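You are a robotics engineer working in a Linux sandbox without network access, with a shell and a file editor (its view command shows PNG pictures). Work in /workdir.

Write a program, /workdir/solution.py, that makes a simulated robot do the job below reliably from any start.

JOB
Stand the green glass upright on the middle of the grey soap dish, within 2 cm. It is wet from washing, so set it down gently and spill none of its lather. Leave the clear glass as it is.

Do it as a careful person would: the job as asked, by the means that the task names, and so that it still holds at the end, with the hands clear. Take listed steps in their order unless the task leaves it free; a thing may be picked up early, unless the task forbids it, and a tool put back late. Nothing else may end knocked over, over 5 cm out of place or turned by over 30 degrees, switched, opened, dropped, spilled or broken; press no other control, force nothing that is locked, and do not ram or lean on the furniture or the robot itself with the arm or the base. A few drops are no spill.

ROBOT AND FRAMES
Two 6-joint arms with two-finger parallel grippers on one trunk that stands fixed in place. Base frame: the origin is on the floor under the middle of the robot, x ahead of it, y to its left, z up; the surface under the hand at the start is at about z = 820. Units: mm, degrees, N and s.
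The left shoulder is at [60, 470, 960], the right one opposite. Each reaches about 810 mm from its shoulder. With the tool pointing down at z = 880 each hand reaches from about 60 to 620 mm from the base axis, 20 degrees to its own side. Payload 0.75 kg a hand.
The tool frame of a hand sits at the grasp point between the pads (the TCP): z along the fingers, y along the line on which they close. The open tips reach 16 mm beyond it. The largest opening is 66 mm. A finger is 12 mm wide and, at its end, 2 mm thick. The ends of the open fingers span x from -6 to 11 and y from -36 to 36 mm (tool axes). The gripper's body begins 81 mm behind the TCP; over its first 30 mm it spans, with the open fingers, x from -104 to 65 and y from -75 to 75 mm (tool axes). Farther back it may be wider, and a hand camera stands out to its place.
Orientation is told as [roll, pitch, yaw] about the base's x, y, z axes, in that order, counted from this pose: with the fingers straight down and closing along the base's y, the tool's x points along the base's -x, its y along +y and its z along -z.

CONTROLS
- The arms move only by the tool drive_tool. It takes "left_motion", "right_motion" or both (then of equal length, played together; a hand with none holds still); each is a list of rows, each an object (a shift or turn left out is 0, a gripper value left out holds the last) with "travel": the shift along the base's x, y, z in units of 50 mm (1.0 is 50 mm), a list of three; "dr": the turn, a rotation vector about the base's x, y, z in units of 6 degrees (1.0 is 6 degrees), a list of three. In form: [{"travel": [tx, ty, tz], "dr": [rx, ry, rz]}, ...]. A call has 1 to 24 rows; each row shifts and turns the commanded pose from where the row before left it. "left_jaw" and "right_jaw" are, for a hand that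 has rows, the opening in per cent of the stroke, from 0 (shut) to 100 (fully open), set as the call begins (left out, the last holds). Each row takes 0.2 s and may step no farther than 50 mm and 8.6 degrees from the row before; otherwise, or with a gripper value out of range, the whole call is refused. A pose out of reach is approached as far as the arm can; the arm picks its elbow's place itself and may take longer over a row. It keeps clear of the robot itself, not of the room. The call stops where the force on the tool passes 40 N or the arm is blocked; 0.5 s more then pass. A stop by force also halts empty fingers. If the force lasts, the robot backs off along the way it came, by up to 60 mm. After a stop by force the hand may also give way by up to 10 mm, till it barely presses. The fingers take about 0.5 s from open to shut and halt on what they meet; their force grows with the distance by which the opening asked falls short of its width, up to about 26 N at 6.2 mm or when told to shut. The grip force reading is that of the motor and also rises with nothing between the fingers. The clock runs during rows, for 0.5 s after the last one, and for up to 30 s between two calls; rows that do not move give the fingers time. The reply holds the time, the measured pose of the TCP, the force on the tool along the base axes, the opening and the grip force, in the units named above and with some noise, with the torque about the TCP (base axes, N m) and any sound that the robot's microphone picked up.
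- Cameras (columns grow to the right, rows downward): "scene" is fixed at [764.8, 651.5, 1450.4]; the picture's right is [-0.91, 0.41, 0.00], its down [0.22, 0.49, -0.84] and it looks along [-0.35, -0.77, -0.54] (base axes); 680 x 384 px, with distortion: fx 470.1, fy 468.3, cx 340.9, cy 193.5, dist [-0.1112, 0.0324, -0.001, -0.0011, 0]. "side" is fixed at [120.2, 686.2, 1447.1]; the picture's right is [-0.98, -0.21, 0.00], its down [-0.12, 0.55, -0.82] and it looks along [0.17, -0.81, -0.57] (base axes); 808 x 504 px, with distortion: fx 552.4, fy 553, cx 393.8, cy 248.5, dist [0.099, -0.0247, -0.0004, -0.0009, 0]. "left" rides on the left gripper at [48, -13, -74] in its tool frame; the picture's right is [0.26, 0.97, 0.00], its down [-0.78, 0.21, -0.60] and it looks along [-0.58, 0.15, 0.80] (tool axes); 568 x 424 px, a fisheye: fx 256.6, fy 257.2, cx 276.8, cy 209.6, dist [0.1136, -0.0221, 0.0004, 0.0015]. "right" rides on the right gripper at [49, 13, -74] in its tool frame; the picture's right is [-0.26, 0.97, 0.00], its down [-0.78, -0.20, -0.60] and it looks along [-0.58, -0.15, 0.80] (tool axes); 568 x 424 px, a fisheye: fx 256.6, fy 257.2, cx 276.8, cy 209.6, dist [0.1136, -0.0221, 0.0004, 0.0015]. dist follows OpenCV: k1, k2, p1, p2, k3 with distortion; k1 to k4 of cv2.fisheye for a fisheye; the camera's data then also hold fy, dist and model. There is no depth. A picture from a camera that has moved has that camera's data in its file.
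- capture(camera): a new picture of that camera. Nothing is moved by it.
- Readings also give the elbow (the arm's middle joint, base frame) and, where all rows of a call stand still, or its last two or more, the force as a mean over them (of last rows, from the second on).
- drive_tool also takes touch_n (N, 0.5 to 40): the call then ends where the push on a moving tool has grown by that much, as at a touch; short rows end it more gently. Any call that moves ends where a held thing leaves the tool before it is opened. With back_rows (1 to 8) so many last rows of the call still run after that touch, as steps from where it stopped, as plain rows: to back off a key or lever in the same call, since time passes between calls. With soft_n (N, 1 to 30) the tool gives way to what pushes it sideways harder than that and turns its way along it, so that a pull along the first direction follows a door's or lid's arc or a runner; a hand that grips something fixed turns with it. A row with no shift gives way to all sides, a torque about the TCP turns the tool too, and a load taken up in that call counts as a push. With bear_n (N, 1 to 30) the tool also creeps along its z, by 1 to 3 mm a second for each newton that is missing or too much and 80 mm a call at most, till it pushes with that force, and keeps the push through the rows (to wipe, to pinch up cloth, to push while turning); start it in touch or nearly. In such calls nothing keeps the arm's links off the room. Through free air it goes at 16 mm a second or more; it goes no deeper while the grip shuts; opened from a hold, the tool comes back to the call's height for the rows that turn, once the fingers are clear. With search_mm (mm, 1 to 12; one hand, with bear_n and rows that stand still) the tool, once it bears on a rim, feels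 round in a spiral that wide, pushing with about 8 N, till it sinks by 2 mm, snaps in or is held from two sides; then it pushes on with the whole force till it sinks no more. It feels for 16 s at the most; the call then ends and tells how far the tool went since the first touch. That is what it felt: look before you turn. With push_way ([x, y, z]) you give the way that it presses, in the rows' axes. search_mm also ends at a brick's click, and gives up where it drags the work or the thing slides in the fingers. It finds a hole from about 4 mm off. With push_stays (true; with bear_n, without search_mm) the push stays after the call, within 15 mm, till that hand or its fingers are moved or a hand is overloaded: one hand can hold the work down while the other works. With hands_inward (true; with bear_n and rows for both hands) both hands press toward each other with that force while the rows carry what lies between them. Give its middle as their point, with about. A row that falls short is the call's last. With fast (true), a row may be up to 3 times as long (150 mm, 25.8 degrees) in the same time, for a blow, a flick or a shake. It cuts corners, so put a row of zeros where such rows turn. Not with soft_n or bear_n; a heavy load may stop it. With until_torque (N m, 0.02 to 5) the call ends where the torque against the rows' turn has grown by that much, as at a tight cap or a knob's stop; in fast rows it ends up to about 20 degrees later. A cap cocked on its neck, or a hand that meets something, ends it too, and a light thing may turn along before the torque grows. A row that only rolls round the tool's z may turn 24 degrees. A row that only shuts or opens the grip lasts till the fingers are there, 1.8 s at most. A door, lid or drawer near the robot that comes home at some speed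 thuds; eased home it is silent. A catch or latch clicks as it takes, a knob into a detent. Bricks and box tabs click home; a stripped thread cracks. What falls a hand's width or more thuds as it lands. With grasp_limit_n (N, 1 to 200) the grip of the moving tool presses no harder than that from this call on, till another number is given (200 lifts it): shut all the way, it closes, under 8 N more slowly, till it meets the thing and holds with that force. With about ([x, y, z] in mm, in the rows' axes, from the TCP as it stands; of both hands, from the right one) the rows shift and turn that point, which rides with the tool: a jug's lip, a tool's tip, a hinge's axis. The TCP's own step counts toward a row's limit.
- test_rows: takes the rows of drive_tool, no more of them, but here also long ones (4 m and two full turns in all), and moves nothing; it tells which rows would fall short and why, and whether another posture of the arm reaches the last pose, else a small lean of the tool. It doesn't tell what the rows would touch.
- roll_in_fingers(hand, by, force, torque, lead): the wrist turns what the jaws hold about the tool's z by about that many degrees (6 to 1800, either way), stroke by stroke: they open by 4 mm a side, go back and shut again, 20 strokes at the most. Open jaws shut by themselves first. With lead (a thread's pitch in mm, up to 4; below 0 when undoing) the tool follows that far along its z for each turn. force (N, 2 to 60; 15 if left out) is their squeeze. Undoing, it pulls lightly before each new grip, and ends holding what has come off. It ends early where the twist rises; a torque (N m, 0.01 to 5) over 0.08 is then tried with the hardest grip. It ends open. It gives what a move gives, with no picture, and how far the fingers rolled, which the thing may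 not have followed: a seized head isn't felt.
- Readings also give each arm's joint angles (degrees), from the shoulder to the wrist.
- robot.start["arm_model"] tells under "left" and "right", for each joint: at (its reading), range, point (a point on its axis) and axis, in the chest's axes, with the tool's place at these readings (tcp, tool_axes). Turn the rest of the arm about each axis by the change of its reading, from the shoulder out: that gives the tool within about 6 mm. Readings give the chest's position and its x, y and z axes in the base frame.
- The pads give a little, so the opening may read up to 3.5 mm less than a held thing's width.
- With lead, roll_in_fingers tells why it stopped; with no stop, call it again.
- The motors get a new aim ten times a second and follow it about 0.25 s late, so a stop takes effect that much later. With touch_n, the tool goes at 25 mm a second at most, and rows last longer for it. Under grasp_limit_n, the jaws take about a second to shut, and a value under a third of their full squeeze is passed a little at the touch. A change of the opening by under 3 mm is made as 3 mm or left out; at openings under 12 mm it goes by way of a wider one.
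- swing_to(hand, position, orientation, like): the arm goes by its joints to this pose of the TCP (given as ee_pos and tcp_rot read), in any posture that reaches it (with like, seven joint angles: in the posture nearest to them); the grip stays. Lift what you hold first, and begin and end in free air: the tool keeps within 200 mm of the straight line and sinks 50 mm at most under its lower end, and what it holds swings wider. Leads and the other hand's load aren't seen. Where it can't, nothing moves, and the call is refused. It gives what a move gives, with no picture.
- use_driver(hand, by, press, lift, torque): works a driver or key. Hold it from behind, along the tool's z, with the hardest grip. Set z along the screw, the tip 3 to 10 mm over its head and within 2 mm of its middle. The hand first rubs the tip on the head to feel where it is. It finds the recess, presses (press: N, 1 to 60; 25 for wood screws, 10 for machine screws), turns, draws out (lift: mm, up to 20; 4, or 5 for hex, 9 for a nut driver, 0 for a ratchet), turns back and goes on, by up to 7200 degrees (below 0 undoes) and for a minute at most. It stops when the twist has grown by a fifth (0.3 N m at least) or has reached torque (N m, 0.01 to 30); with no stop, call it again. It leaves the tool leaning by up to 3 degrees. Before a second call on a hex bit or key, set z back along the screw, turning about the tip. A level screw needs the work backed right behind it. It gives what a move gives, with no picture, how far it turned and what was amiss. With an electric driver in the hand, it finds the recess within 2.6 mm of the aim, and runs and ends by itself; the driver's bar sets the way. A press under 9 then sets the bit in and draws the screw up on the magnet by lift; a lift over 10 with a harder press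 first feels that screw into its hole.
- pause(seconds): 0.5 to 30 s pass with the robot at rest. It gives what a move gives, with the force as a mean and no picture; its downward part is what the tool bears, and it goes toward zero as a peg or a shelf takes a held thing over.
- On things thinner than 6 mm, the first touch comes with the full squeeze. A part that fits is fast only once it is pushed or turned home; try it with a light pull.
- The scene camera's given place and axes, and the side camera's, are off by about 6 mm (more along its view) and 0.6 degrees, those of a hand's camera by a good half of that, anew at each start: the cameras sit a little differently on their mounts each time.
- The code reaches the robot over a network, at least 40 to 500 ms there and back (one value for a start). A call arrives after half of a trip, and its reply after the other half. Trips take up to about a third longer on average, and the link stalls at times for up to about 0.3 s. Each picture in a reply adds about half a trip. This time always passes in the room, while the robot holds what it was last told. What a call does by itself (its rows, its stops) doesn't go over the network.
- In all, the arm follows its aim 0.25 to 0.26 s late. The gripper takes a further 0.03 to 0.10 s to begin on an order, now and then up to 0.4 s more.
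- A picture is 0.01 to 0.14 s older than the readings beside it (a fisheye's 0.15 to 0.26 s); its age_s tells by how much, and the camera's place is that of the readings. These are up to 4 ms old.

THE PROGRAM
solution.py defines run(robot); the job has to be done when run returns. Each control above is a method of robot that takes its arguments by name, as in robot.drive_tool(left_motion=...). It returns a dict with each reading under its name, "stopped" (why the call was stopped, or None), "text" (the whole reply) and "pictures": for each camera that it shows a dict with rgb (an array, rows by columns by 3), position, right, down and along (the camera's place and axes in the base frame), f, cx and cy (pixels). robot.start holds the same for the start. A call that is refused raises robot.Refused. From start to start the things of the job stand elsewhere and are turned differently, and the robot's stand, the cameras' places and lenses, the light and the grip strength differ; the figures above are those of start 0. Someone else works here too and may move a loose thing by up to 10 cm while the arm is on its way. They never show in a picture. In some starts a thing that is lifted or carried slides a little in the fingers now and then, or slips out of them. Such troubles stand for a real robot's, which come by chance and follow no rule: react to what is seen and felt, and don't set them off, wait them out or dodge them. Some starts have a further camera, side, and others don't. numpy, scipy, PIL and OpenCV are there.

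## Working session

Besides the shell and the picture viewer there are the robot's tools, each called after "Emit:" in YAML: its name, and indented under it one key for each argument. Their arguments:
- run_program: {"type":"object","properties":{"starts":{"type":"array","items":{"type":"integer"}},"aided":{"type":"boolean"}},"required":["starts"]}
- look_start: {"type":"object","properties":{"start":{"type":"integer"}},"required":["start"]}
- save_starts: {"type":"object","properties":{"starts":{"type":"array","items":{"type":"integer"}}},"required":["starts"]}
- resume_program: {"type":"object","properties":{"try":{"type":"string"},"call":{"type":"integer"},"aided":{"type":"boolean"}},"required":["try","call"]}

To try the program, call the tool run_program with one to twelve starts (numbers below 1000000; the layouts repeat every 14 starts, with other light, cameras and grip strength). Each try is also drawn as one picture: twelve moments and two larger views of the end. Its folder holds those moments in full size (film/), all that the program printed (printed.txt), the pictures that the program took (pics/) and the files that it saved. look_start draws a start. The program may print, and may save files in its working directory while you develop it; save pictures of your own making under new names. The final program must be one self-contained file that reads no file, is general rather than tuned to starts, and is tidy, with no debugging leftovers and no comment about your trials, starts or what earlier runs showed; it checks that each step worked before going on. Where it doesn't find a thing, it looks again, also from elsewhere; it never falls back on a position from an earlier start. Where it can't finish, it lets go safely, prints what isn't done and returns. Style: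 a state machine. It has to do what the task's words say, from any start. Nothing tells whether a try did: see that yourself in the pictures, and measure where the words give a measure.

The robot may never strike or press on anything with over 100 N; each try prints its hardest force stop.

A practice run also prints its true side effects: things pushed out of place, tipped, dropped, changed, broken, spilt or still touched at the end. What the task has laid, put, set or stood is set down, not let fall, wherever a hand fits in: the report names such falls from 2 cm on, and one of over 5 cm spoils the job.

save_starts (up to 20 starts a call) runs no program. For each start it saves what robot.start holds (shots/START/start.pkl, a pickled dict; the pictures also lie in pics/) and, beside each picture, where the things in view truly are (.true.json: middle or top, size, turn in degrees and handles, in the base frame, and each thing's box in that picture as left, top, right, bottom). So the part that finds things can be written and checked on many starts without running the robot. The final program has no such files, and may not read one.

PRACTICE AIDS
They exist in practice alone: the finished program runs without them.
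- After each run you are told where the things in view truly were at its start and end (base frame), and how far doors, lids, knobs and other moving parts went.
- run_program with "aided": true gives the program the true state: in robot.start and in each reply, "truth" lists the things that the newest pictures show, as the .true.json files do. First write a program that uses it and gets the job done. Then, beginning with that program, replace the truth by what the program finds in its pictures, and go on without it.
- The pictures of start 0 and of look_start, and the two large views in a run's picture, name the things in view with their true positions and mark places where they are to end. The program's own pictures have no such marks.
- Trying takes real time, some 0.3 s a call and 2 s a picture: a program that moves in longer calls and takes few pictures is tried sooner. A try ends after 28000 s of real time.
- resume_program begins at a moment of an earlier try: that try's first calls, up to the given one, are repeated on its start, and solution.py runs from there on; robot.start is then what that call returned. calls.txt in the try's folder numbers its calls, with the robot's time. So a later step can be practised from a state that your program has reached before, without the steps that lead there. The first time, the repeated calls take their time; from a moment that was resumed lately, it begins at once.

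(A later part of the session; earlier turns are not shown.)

View /workdir/runs/035_start104/film.png

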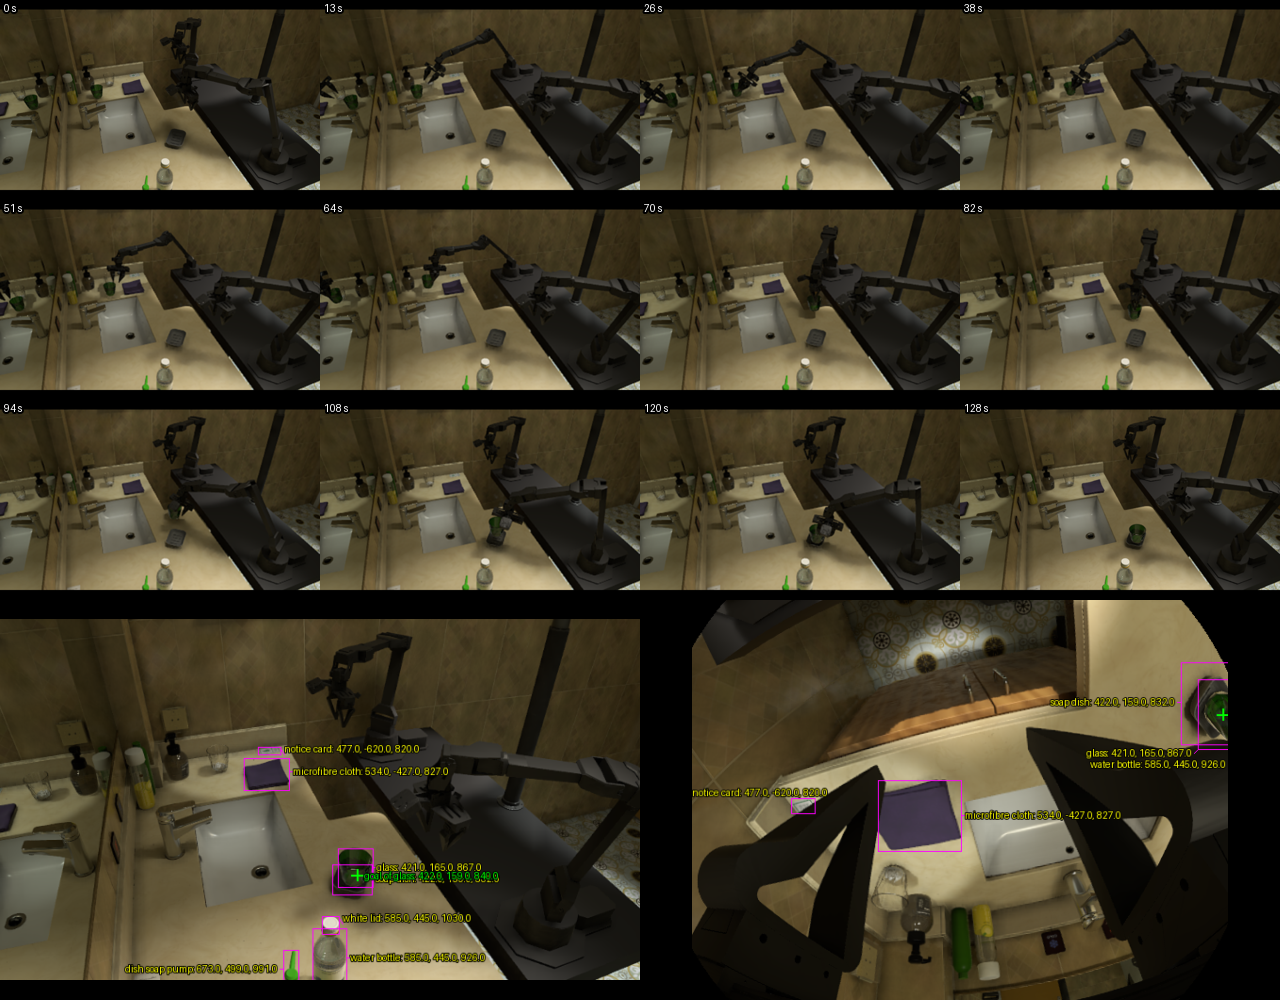

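Emit:
run_program:
  starts: [108,109,110,111,112,113,114,115,116,117,118,119]

```text
start 108: the program ran to its end; ended at 91 s after 56 calls; force stops 0; side effects: none; picture: runs/036_start108/film.png
truly, at the start (base frame, mm): glass middle [690.0, -383.0, 857.0], turned -103.0 degrees; soap dish middle [338.0, 235.0, 832.0], turned -33.0 degrees; microfibre cloth middle [534.0, -427.0, 827.0], its own corners [[467.0, -348.0, 821.0], [465.0, -361.0, 823.0], [461.0, -359.0, 827.0], [472.0, -351.0, 831.0]], 27% lying open; white lid middle [585.0, 445.0, 1030.0], turned -60.0 degrees; water bottle middle [585.0, 445.0, 926.0], turned -60.0 degrees
truly, at the end (base frame, mm): glass middle [339.0, 240.0, 867.0], turned -49.0 degrees; soap dish middle [338.0, 235.0, 832.0], turned -33.0 degrees; white lid middle [585.0, 445.0, 1030.0], turned -60.0 degrees; water bottle middle [585.0, 445.0, 926.0], turned -60.0 degrees; microfibre cloth middle [534.0, -427.0, 827.0], its own corners [[467.0, -348.0, 821.0], [465.0, -361.0, 823.0], [461.0, -359.0, 827.0], [472.0, -351.0, 831.0]], 27% lying open; dish soap pump middle [673.0, 499.0, 991.0], slid to -0.0 (shut 0.0, open 15.0); top right drawer middle [431.0, 420.0, 664.0], slid to 0.0 (shut 0.0, open 380.0); notice card middle [477.0, -620.0, 820.0], turned -90.0 degrees
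truly, parts that move: dish soap pump slides from 0 (shut) to 15 (open) mm: -0 at the start, -0 to -0 on the way, -0 at the end; top right drawer slides from 0 (shut) to 380 (open) mm: 0 at the start, 0 to 0 on the way, 0 at the end; foam soap pump slides from 0 (shut) to 15 (open) mm: -0 at the start, -0 to -0 on the way, -0 at the end; socket lid turns from 0 (shut) to 100 (open) degrees: -0 at the start, -0 to -0 on the way, -0 at the end; tap lever turns from 0 (shut) to 25 (open) degrees: -0 at the start, -0 to -0 on the way, -0 at the end; temperature lever turns from -45 (shut) to 45 (open) degrees: -3 at the start, -3 to -3 on the way, -3 at the end; drain stopper turns from 0 (shut) to 90 (open) degrees: 90 at the start, 90 to 90 on the way, 90 at the end
The green glass stands on the soap dish, 5 mm from its middle.

start 109: the program ran to its end; ended at 116 s after 78 calls; force stops 0; side effects: none; picture: runs/036_start109/film.png
truly, at the start (base frame, mm): glass middle [731.0, -375.0, 857.0], turned -164.0 degrees; soap dish middle [305.0, 147.0, 832.0], turned 67.0 degrees; microfibre cloth middle [534.0, -427.0, 827.0], its own corners [[467.0, -348.0, 821.0], [465.0, -361.0, 823.0], [461.0, -359.0, 827.0], [472.0, -351.0, 831.0]], 27% lying open
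truly, at the end (base frame, mm): glass middle [308.0, 145.0, 867.0], turned -112.0 degrees; soap dish middle [305.0, 147.0, 832.0], turned 67.0 degrees; white lid middle [585.0, 445.0, 1030.0], turned -60.0 degrees; water bottle middle [585.0, 445.0, 926.0], turned -60.0 degrees; microfibre cloth middle [534.0, -427.0, 827.0], its own corners [[467.0, -348.0, 821.0], [465.0, -361.0, 823.0], [461.0, -359.0, 827.0], [472.0, -351.0, 831.0]], 27% lying open; dish soap pump middle [673.0, 499.0, 991.0], slid to -0.0 (shut 0.0, open 15.0); top right drawer middle [431.0, 420.0, 664.0], slid to 0.0 (shut 0.0, open 380.0); notice card middle [477.0, -620.0, 820.0], turned -90.0 degrees
truly, parts that move: dish soap pump slides from 0 (shut) to 15 (open) mm: -0 at the start, -0 to -0 on the way, -0 at the end; top right drawer slides from 0 (shut) to 380 (open) mm: 0 at the start, 0 to 0 on the way, 0 at the end; tap lever turns from 0 (shut) to 25 (open) degrees: -0 at the start, -0 to -0 on the way, -0 at the end; drain stopper turns from 0 (shut) to 90 (open) degrees: 90 at the start, 90 to 90 on the way, 90 at the end; temperature lever turns from -45 (shut) to 45 (open) degrees: -3 at the start, -3 to -3 on the way, -3 at the end; foam soap pump slides from 0 (shut) to 15 (open) mm: -0 at the start, -0 to -0 on the way, -0 at the end; socket lid turns from 0 (shut) to 100 (open) degrees: -0 at the start, -0 to -0 on the way, -0 at the end
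The green glass stands on the soap dish, 5 mm from its middle.

start 110: the program ran to its end; ended at 91 s after 58 calls; force stops 0; side effects: none; picture: runs/036_start110/film.png
truly, at the start (base frame, mm): glass middle [667.0, -365.0, 857.0], turned -92.0 degrees; soap dish middle [297.0, 150.0, 832.0], turned -27.0 degrees; microfibre cloth middle [534.0, -427.0, 827.0], its own corners [[467.0, -348.0, 821.0], [465.0, -361.0, 823.0], [461.0, -359.0, 827.0], [472.0, -351.0, 831.0]], 27% lying open; notice card middle [477.0, -620.0, 820.0], turned -90.0 degrees; glass middle [685.0, -533.0, 862.0], turned -90.0 degrees
truly, at the end (base frame, mm): glass middle [296.0, 155.0, 867.0], turned -36.0 degrees; soap dish middle [297.0, 150.0, 832.0], turned -27.0 degrees; white lid middle [585.0, 445.0, 1030.0], turned -60.0 degrees; water bottle middle [585.0, 445.0, 926.0], turned -60.0 degrees; microfibre cloth middle [534.0, -427.0, 827.0], its own corners [[467.0, -348.0, 821.0], [465.0, -361.0, 823.0], [461.0, -359.0, 827.0], [472.0, -351.0, 831.0]], 27% lying open; dish soap pump middle [673.0, 499.0, 991.0], slid to -0.0 (shut 0.0, open 15.0); top right drawer middle [431.0, 420.0, 664.0], slid to 0.0 (shut 0.0, open 380.0); notice card middle [477.0, -620.0, 820.0], turned -90.0 degrees
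truly, parts that move: dish soap pump slides from 0 (shut) to 15 (open) mm: -0 at the start, -0 to -0 on the way, -0 at the end; top right drawer slides from 0 (shut) to 380 (open) mm: 0 at the start, 0 to 0 on the way, 0 at the end; foam soap pump slides from 0 (shut) to 15 (open) mm: -0 at the start, -0 to -0 on the way, -0 at the end; socket lid turns from 0 (shut) to 100 (open) degrees: -0 at the start, -0 to -0 on the way, -0 at the end; tap lever turns from 0 (shut) to 25 (open) degrees: -0 at the start, -0 to -0 on the way, -0 at the end; temperature lever turns from -45 (shut) to 45 (open) degrees: -3 at the start, -3 to -3 on the way, -3 at the end; drain stopper turns from 0 (shut) to 90 (open) degrees: 90 at the start, 90 to 90 on the way, 90 at the end
The green glass stands on the soap dish, 5 mm from its middle.

start 111: the program ran to its end; ended at 128 s after 77 calls; force stops 0; side effects: none; picture: runs/036_start111/film.png
truly, at the start (base frame, mm): glass middle [761.0, -395.0, 857.0], turned -89.0 degrees; soap dish middle [367.0, 212.0, 832.0], turned 107.0 degrees; white lid middle [585.0, 445.0, 1030.0], turned -60.0 degrees; microfibre cloth middle [534.0, -427.0, 827.0], its own corners [[467.0, -348.0, 821.0], [465.0, -361.0, 823.0], [461.0, -359.0, 827.0], [472.0, -351.0, 831.0]], 27% lying open; water bottle middle [585.0, 445.0, 926.0], turned -60.0 degrees
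truly, at the end (base frame, mm): glass middle [365.0, 212.0, 867.0], turned -20.0 degrees; soap dish middle [367.0, 212.0, 832.0], turned 107.0 degrees; white lid middle [585.0, 445.0, 1030.0], turned -60.0 degrees; water bottle middle [585.0, 445.0, 926.0], turned -60.0 degrees; microfibre cloth middle [534.0, -427.0, 827.0], its own corners [[467.0, -348.0, 821.0], [465.0, -361.0, 823.0], [461.0, -359.0, 827.0], [472.0, -351.0, 831.0]], 27% lying open; dish soap pump middle [673.0, 499.0, 991.0], slid to -0.0 (shut 0.0, open 15.0); notice card middle [477.0, -620.0, 820.0], turned -90.0 degrees
truly, parts that move: dish soap pump slides from 0 (shut) to 15 (open) mm: -0 at the start, -0 to -0 on the way, -0 at the end; tap lever turns from 0 (shut) to 25 (open) degrees: -0 at the start, -0 to -0 on the way, -0 at the end; drain stopper turns from 0 (shut) to 90 (open) degrees: 90 at the start, 90 to 90 on the way, 90 at the end; temperature lever turns from -45 (shut) to 45 (open) degrees: -3 at the start, -3 to -3 on the way, -3 at the end; foam soap pump slides from 0 (shut) to 15 (open) mm: -0 at the start, -0 to -0 on the way, -0 at the end; socket lid turns from 0 (shut) to 100 (open) degrees: -0 at the start, -0 to -0 on the way, -0 at the end
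The green glass stands on the soap dish, 2 mm from its middle.

start 112: the program ran to its end; ended at 87 s after 56 calls; force stops 0; side effects: none; picture: runs/036_start112/film.png
truly, at the start (base frame, mm): glass middle [694.0, -426.0, 857.0], turned -161.0 degrees; soap dish middle [301.0, 194.0, 832.0], turned -100.0 degrees; microfibre cloth middle [534.0, -477.0, 827.0], its own corners [[467.0, -398.0, 821.0], [465.0, -411.0, 823.0], [461.0, -409.0, 827.0], [472.0, -401.0, 831.0]], 27% lying open; white lid middle [585.0, 395.0, 1030.0], turned -60.0 degrees; water bottle middle [585.0, 395.0, 926.0], turned -60.0 degrees
truly, at the end (base frame, mm): glass middle [302.0, 195.0, 867.0], turned -117.0 degrees; soap dish middle [301.0, 194.0, 832.0], turned -100.0 degrees; white lid middle [585.0, 395.0, 1030.0], turned -60.0 degrees; water bottle middle [585.0, 395.0, 926.0], turned -60.0 degrees; microfibre cloth middle [534.0, -477.0, 827.0], its own corners [[467.0, -398.0, 821.0], [465.0, -411.0, 823.0], [461.0, -409.0, 827.0], [472.0, -401.0, 831.0]], 27% lying open; dish soap pump middle [673.0, 449.0, 991.0], slid to -0.0 (shut 0.0, open 15.0); top right drawer middle [431.0, 370.0, 664.0], slid to 0.0 (shut 0.0, open 380.0); paper bag middle [572.0, 597.0, 881.0]; dish soap bottle middle [675.0, 455.0, 889.0], turned -70.0 degrees
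truly, parts that move: dish soap pump slides from 0 (shut) to 15 (open) mm: -0 at the start, -0 to -0 on the way, -0 at the end; foam soap pump slides from 0 (shut) to 15 (open) mm: -0 at the start, -0 to -0 on the way, -0 at the end; socket lid turns from 0 (shut) to 100 (open) degrees: -0 at the start, -0 to -0 on the way, -0 at the end; tap lever turns from 0 (shut) to 25 (open) degrees: -0 at the start, -0 to -0 on the way, -0 at the end; temperature lever turns from -45 (shut) to 45 (open) degrees: -3 at the start, -3 to -3 on the way, -3 at the end; drain stopper turns from 0 (shut) to 90 (open) degrees: 90 at the start, 90 to 90 on the way, 90 at the end; top right drawer slides from 0 (shut) to 380 (open) mm: 0 at the start, 0 to 0 on the way, 0 at the end
The green glass stands on the soap dish, 3 mm from its middle.

start 113: the program ran to its end; ended at 94 s after 58 calls; force stops 0; side effects: none; picture: runs/036_start113/film.png
truly, at the start (base frame, mm): glass middle [686.0, -400.0, 857.0], turned 21.0 degrees; soap dish middle [320.0, 156.0, 832.0], turned 82.0 degrees; microfibre cloth middle [534.0, -427.0, 827.0], its own corners [[467.0, -348.0, 821.0], [465.0, -361.0, 823.0], [461.0, -359.0, 827.0], [472.0, -351.0, 831.0]], 27% lying open; notice card middle [477.0, -620.0, 820.0], turned -90.0 degrees; glass middle [685.0, -512.0, 862.0], turned -90.0 degrees; foam soap pump middle [840.0, -503.0, 980.0], slid to -0.0 (shut 0.0, open 15.0)
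truly, at the end (base frame, mm): glass middle [317.0, 154.0, 867.0], turned 67.0 degrees; soap dish middle [320.0, 156.0, 832.0], turned 83.0 degrees; white lid middle [585.0, 445.0, 1030.0], turned -60.0 degrees; water bottle middle [585.0, 445.0, 926.0], turned -60.0 degrees; microfibre cloth middle [534.0, -427.0, 827.0], its own corners [[467.0, -348.0, 821.0], [465.0, -361.0, 823.0], [461.0, -359.0, 827.0], [472.0, -351.0, 831.0]], 27% lying open; dish soap pump middle [673.0, 499.0, 991.0], slid to -0.0 (shut 0.0, open 15.0); top right drawer middle [431.0, 420.0, 664.0], slid to 0.0 (shut 0.0, open 380.0); notice card middle [477.0, -620.0, 820.0], turned -90.0 degrees
truly, parts that move: foam soap pump slides from 0 (shut) to 15 (open) mm: -0 at the start, -0 to -0 on the way, -0 at the end; dish soap pump slides from 0 (shut) to 15 (open) mm: -0 at the start, -0 to -0 on the way, -0 at the end; top right drawer slides from 0 (shut) to 380 (open) mm: 0 at the start, 0 to 0 on the way, 0 at the end; socket lid turns from 0 (shut) to 100 (open) degrees: -0 at the start, -0 to -0 on the way, -0 at the end; tap lever turns from 0 (shut) to 25 (open) degrees: -0 at the start, -0 to -0 on the way, -0 at the end; temperature lever turns from -45 (shut) to 45 (open) degrees: -3 at the start, -3 to -3 on the way, -3 at the end; drain stopper turns from 0 (shut) to 90 (open) degrees: 90 at the start, 90 to 90 on the way, 90 at the end
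The green glass stands on the soap dish, 4 mm from its middle.

start 114: the program ran to its end; ended at 94 s after 51 calls; force stops 0; side effects: none; picture: runs/036_start114/film.png
truly, at the start (base frame, mm): glass middle [704.0, -426.0, 857.0], turned -179.0 degrees; soap dish middle [402.0, 137.0, 832.0], turned 97.0 degrees; microfibre cloth middle [534.0, -427.0, 827.0], its own corners [[467.0, -348.0, 821.0], [465.0, -361.0, 823.0], [461.0, -359.0, 827.0], [472.0, -351.0, 831.0]], 27% lying open; drain stopper middle [628.0, -98.0, 669.0], turned to 90.0 degrees (shut 0.0, open 90.0)
truly, at the end (base frame, mm): glass middle [405.0, 138.0, 867.0], turned -107.0 degrees; soap dish middle [402.0, 137.0, 832.0], turned 97.0 degrees; white lid middle [585.0, 445.0, 1030.0], turned -60.0 degrees; water bottle middle [585.0, 445.0, 926.0], turned -60.0 degrees; microfibre cloth middle [534.0, -427.0, 827.0], its own corners [[467.0, -348.0, 821.0], [465.0, -361.0, 823.0], [461.0, -359.0, 827.0], [472.0, -351.0, 831.0]], 27% lying open; dish soap pump middle [673.0, 499.0, 991.0], slid to -0.0 (shut 0.0, open 15.0); notice card middle [477.0, -620.0, 820.0], turned -90.0 degrees
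truly, parts that move: drain stopper turns from 0 (shut) to 90 (open) degrees: 90 at the start, 90 to 90 on the way, 90 at the end; dish soap pump slides from 0 (shut) to 15 (open) mm: -0 at the start, -0 to -0 on the way, -0 at the end; foam soap pump slides from 0 (shut) to 15 (open) mm: -0 at the start, -0 to -0 on the way, -0 at the end; socket lid turns from 0 (shut) to 100 (open) degrees: -0 at the start, -0 to -0 on the way, -0 at the end; tap lever turns from 0 (shut) to 25 (open) degrees: -0 at the start, -0 to -0 on the way, -0 at the end; temperature lever turns from -45 (shut) to 45 (open) degrees: -3 at the start, -3 to -3 on the way, -3 at the end
The green glass stands on the soap dish, 4 mm from its middle.

start 115: the program ran to its end; ended at 96 s after 53 calls; force stops 0; side effects: none; picture: runs/036_start115/film.png
truly, at the start (base frame, mm): glass middle [710.0, -373.0, 857.0], turned 57.0 degrees; soap dish middle [340.0, 200.0, 832.0], turned 180.0 degrees; microfibre cloth middle [534.0, -427.0, 827.0], its own corners [[467.0, -348.0, 821.0], [465.0, -361.0, 823.0], [461.0, -359.0, 827.0], [472.0, -351.0, 831.0]], 27% lying open; white lid middle [585.0, 445.0, 1030.0], turned -60.0 degrees; water bottle middle [585.0, 445.0, 926.0], turned -60.0 degrees
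truly, at the end (base frame, mm): glass middle [337.0, 198.0, 867.0], turned 115.0 degrees; soap dish middle [340.0, 200.0, 832.0], turned 180.0 degrees; white lid middle [585.0, 445.0, 1030.0], turned -60.0 degrees; water bottle middle [585.0, 445.0, 926.0], turned -60.0 degrees; microfibre cloth middle [534.0, -427.0, 827.0], its own corners [[467.0, -348.0, 821.0], [465.0, -361.0, 823.0], [461.0, -359.0, 827.0], [472.0, -351.0, 831.0]], 27% lying open; dish soap pump middle [673.0, 499.0, 991.0], slid to -0.0 (shut 0.0, open 15.0); top right drawer middle [431.0, 420.0, 664.0], slid to 0.0 (shut 0.0, open 380.0); notice card middle [477.0, -620.0, 820.0], turned -90.0 degrees
truly, parts that move: dish soap pump slides from 0 (shut) to 15 (open) mm: -0 at the start, -0 to -0 on the way, -0 at the end; top right drawer slides from 0 (shut) to 380 (open) mm: 0 at the start, 0 to 0 on the way, 0 at the end; foam soap pump slides from 0 (shut) to 15 (open) mm: -0 at the start, -0 to -0 on the way, -0 at the end; socket lid turns from 0 (shut) to 100 (open) degrees: -0 at the start, -0 to -0 on the way, -0 at the end; tap lever turns from 0 (shut) to 25 (open) degrees: -0 at the start, -0 to -0 on the way, -0 at the end; temperature lever turns from -45 (shut) to 45 (open) degrees: -3 at the start, -3 to -3 on the way, -3 at the end; drain stopper turns from 0 (shut) to 90 (open) degrees: 90 at the start, 90 to 90 on the way, 90 at the end
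The green glass stands on the soap dish, 3 mm from its middle.

start 116: the program ran to its end; ended at 81 s after 49 calls; force stops 0; side effects: none; picture: runs/036_start116/film.png
truly, at the start (base frame, mm): glass middle [682.0, -403.0, 857.0], turned 62.0 degrees; soap dish middle [322.0, 171.0, 832.0], turned 70.0 degrees; microfibre cloth middle [534.0, -427.0, 827.0], its own corners [[467.0, -348.0, 821.0], [465.0, -361.0, 823.0], [461.0, -359.0, 827.0], [472.0, -351.0, 831.0]], 27% lying open
truly, at the end (base frame, mm): glass middle [323.0, 168.0, 867.0], turned 116.0 degrees; soap dish middle [322.0, 171.0, 832.0], turned 70.0 degrees; white lid middle [585.0, 445.0, 1030.0], turned -60.0 degrees; water bottle middle [585.0, 445.0, 926.0], turned -60.0 degrees; microfibre cloth middle [534.0, -427.0, 827.0], its own corners [[467.0, -348.0, 821.0], [465.0, -361.0, 823.0], [461.0, -359.0, 827.0], [472.0, -351.0, 831.0]], 27% lying open; dish soap pump middle [673.0, 499.0, 991.0], slid to -0.0 (shut 0.0, open 15.0); top right drawer middle [431.0, 420.0, 664.0], slid to 0.0 (shut 0.0, open 380.0); notice card middle [477.0, -620.0, 820.0], turned -90.0 degrees
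truly, parts that move: dish soap pump slides from 0 (shut) to 15 (open) mm: -0 at the start, -0 to -0 on the way, -0 at the end; top right drawer slides from 0 (shut) to 380 (open) mm: 0 at the start, 0 to 0 on the way, 0 at the end; foam soap pump slides from 0 (shut) to 15 (open) mm: -0 at the start, -0 to -0 on the way, -0 at the end; socket lid turns from 0 (shut) to 100 (open) degrees: -0 at the start, -0 to -0 on the way, -0 at the end; tap lever turns from 0 (shut) to 25 (open) degrees: -0 at the start, -0 to -0 on the way, -0 at the end; temperature lever turns from -45 (shut) to 45 (open) degrees: -3 at the start, -3 to -3 on the way, -3 at the end; drain stopper turns from 0 (shut) to 90 (open) degrees: 90 at the start, 90 to 90 on the way, 90 at the end
The green glass stands on the soap dish, 4 mm from its middle.

start 117: the program ran to its end; ended at 87 s after 56 calls; force stops 0; side effects: none; picture: runs/036_start117/film.png
truly, at the start (base frame, mm): glass middle [671.0, -386.0, 857.0], turned 28.0 degrees; soap dish middle [324.0, 156.0, 832.0], turned 178.0 degrees; microfibre cloth middle [534.0, -427.0, 827.0], its own corners [[467.0, -348.0, 821.0], [465.0, -361.0, 823.0], [461.0, -359.0, 827.0], [472.0, -351.0, 831.0]], 27% lying open; drain stopper middle [628.0, -98.0, 669.0], turned to 90.0 degrees (shut 0.0, open 90.0)
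truly, at the end (base frame, mm): glass middle [320.0, 158.0, 867.0], turned 75.0 degrees; soap dish middle [324.0, 156.0, 832.0], turned 178.0 degrees; white lid middle [585.0, 445.0, 1030.0], turned -60.0 degrees; water bottle middle [585.0, 445.0, 926.0], turned -60.0 degrees; microfibre cloth middle [534.0, -427.0, 827.0], its own corners [[467.0, -348.0, 821.0], [465.0, -361.0, 823.0], [461.0, -359.0, 827.0], [472.0, -351.0, 831.0]], 27% lying open; dish soap pump middle [673.0, 499.0, 991.0], slid to -0.0 (shut 0.0, open 15.0); top right drawer middle [431.0, 420.0, 664.0], slid to 0.0 (shut 0.0, open 380.0); notice card middle [477.0, -620.0, 820.0], turned -90.0 degrees
truly, parts that move: drain stopper turns from 0 (shut) to 90 (open) degrees: 90 at the start, 90 to 90 on the way, 90 at the end; dish soap pump slides from 0 (shut) to 15 (open) mm: -0 at the start, -0 to -0 on the way, -0 at the end; top right drawer slides from 0 (shut) to 380 (open) mm: 0 at the start, 0 to 0 on the way, 0 at the end; foam soap pump slides from 0 (shut) to 15 (open) mm: -0 at the start, -0 to -0 on the way, -0 at the end; socket lid turns from 0 (shut) to 100 (open) degrees: -0 at the start, -0 to -0 on the way, -0 at the end; tap lever turns from 0 (shut) to 25 (open) degrees: -0 at the start, -0 to -0 on the way, -0 at the end; temperature lever turns from -45 (shut) to 45 (open) degrees: -3 at the start, -3 to -3 on the way, -3 at the end
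The green glass stands on the soap dish, 3 mm from its middle.

start 118: the program ran to its end; ended at 127 s after 81 calls; force stops 3, the hardest at 40 N; side effects: none; picture: runs/036_start118/film.png
truly, at the start (base frame, mm): glass middle [786.0, -393.0, 857.0], turned -138.0 degrees; soap dish middle [422.0, 159.0, 832.0], turned -126.0 degrees; microfibre cloth middle [534.0, -427.0, 827.0], its own corners [[467.0, -348.0, 821.0], [465.0, -361.0, 823.0], [461.0, -359.0, 827.0], [472.0, -351.0, 831.0]], 27% lying open; notice card middle [477.0, -620.0, 820.0], turned -90.0 degrees; glass middle [684.0, -533.0, 862.0], turned -90.0 degrees; white lid middle [585.0, 445.0, 1030.0], turned -60.0 degrees; water bottle middle [585.0, 445.0, 926.0], turned -60.0 degrees
truly, at the end (base frame, mm): glass middle [423.0, 163.0, 867.0], turned -74.0 degrees; soap dish middle [422.0, 159.0, 832.0], turned -126.0 degrees; white lid middle [585.0, 445.0, 1030.0], turned -60.0 degrees; water bottle middle [585.0, 445.0, 926.0], turned -60.0 degrees; microfibre cloth middle [534.0, -427.0, 827.0], its own corners [[467.0, -348.0, 821.0], [465.0, -361.0, 823.0], [461.0, -359.0, 827.0], [472.0, -351.0, 831.0]], 27% lying open; dish soap pump middle [673.0, 499.0, 991.0], slid to -0.0 (shut 0.0, open 15.0); notice card middle [477.0, -620.0, 820.0], turned -90.0 degrees
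truly, parts that move: dish soap pump slides from 0 (shut) to 15 (open) mm: -0 at the start, -0 to -0 on the way, -0 at the end; foam soap pump slides from 0 (shut) to 15 (open) mm: -0 at the start, -0 to -0 on the way, -0 at the end; socket lid turns from 0 (shut) to 100 (open) degrees: -0 at the start, -0 to -0 on the way, -0 at the end; tap lever turns from 0 (shut) to 25 (open) degrees: -0 at the start, -0 to -0 on the way, -0 at the end; temperature lever turns from -45 (shut) to 45 (open) degrees: -3 at the start, -3 to -3 on the way, -3 at the end; drain stopper turns from 0 (shut) to 90 (open) degrees: 90 at the start, 90 to 90 on the way, 90 at the end
The green glass stands on the soap dish, 4 mm from its middle.

start 119: the program ran to its end; ended at 144 s after 78 calls; force stops 0; side effects: none; picture: runs/036_start119/film.png
truly, at the start (base frame, mm): glass middle [734.0, -397.0, 857.0], turned -80.0 degrees; soap dish middle [423.0, 261.0, 832.0], turned -18.0 degrees; microfibre cloth middle [584.0, -427.0, 827.0], its own corners [[517.0, -348.0, 821.0], [515.0, -361.0, 823.0], [511.0, -359.0, 827.0], [522.0, -351.0, 831.0]], 27% lying open
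truly, at the end (base frame, mm): glass middle [425.0, 265.0, 867.0], turned -6.0 degrees; soap dish middle [423.0, 261.0, 832.0], turned -18.0 degrees; white lid middle [635.0, 445.0, 1030.0], turned -60.0 degrees; water bottle middle [635.0, 445.0, 926.0], turned -60.0 degrees; microfibre cloth middle [584.0, -427.0, 827.0], its own corners [[517.0, -348.0, 821.0], [515.0, -361.0, 823.0], [511.0, -359.0, 827.0], [522.0, -351.0, 831.0]], 27% lying open
truly, parts that move: drain stopper turns from 0 (shut) to 90 (open) degrees: 90 at the start, 90 to 90 on the way, 90 at the end; tap lever turns from 0 (shut) to 25 (open) degrees: -0 at the start, -0 to -0 on the way, -0 at the end; temperature lever turns from -45 (shut) to 45 (open) degrees: -3 at the start, -3 to -3 on the way, -3 at the end; foam soap pump slides from 0 (shut) to 15 (open) mm: -0 at the start, -0 to -0 on the way, -0 at the end; socket lid turns from 0 (shut) to 100 (open) degrees: -0 at the start, -0 to -0 on the way, -0 at the end; top right drawer slides from 0 (shut) to 380 (open) mm: 0 at the start, 0 to 0 on the way, 0 at the end; dish soap pump slides from 0 (shut) to 15 (open) mm: -0 at the start, -0 to -0 on the way, -0 at the end
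The green glass stands on the soap dish, 5 mm from its middle.
```

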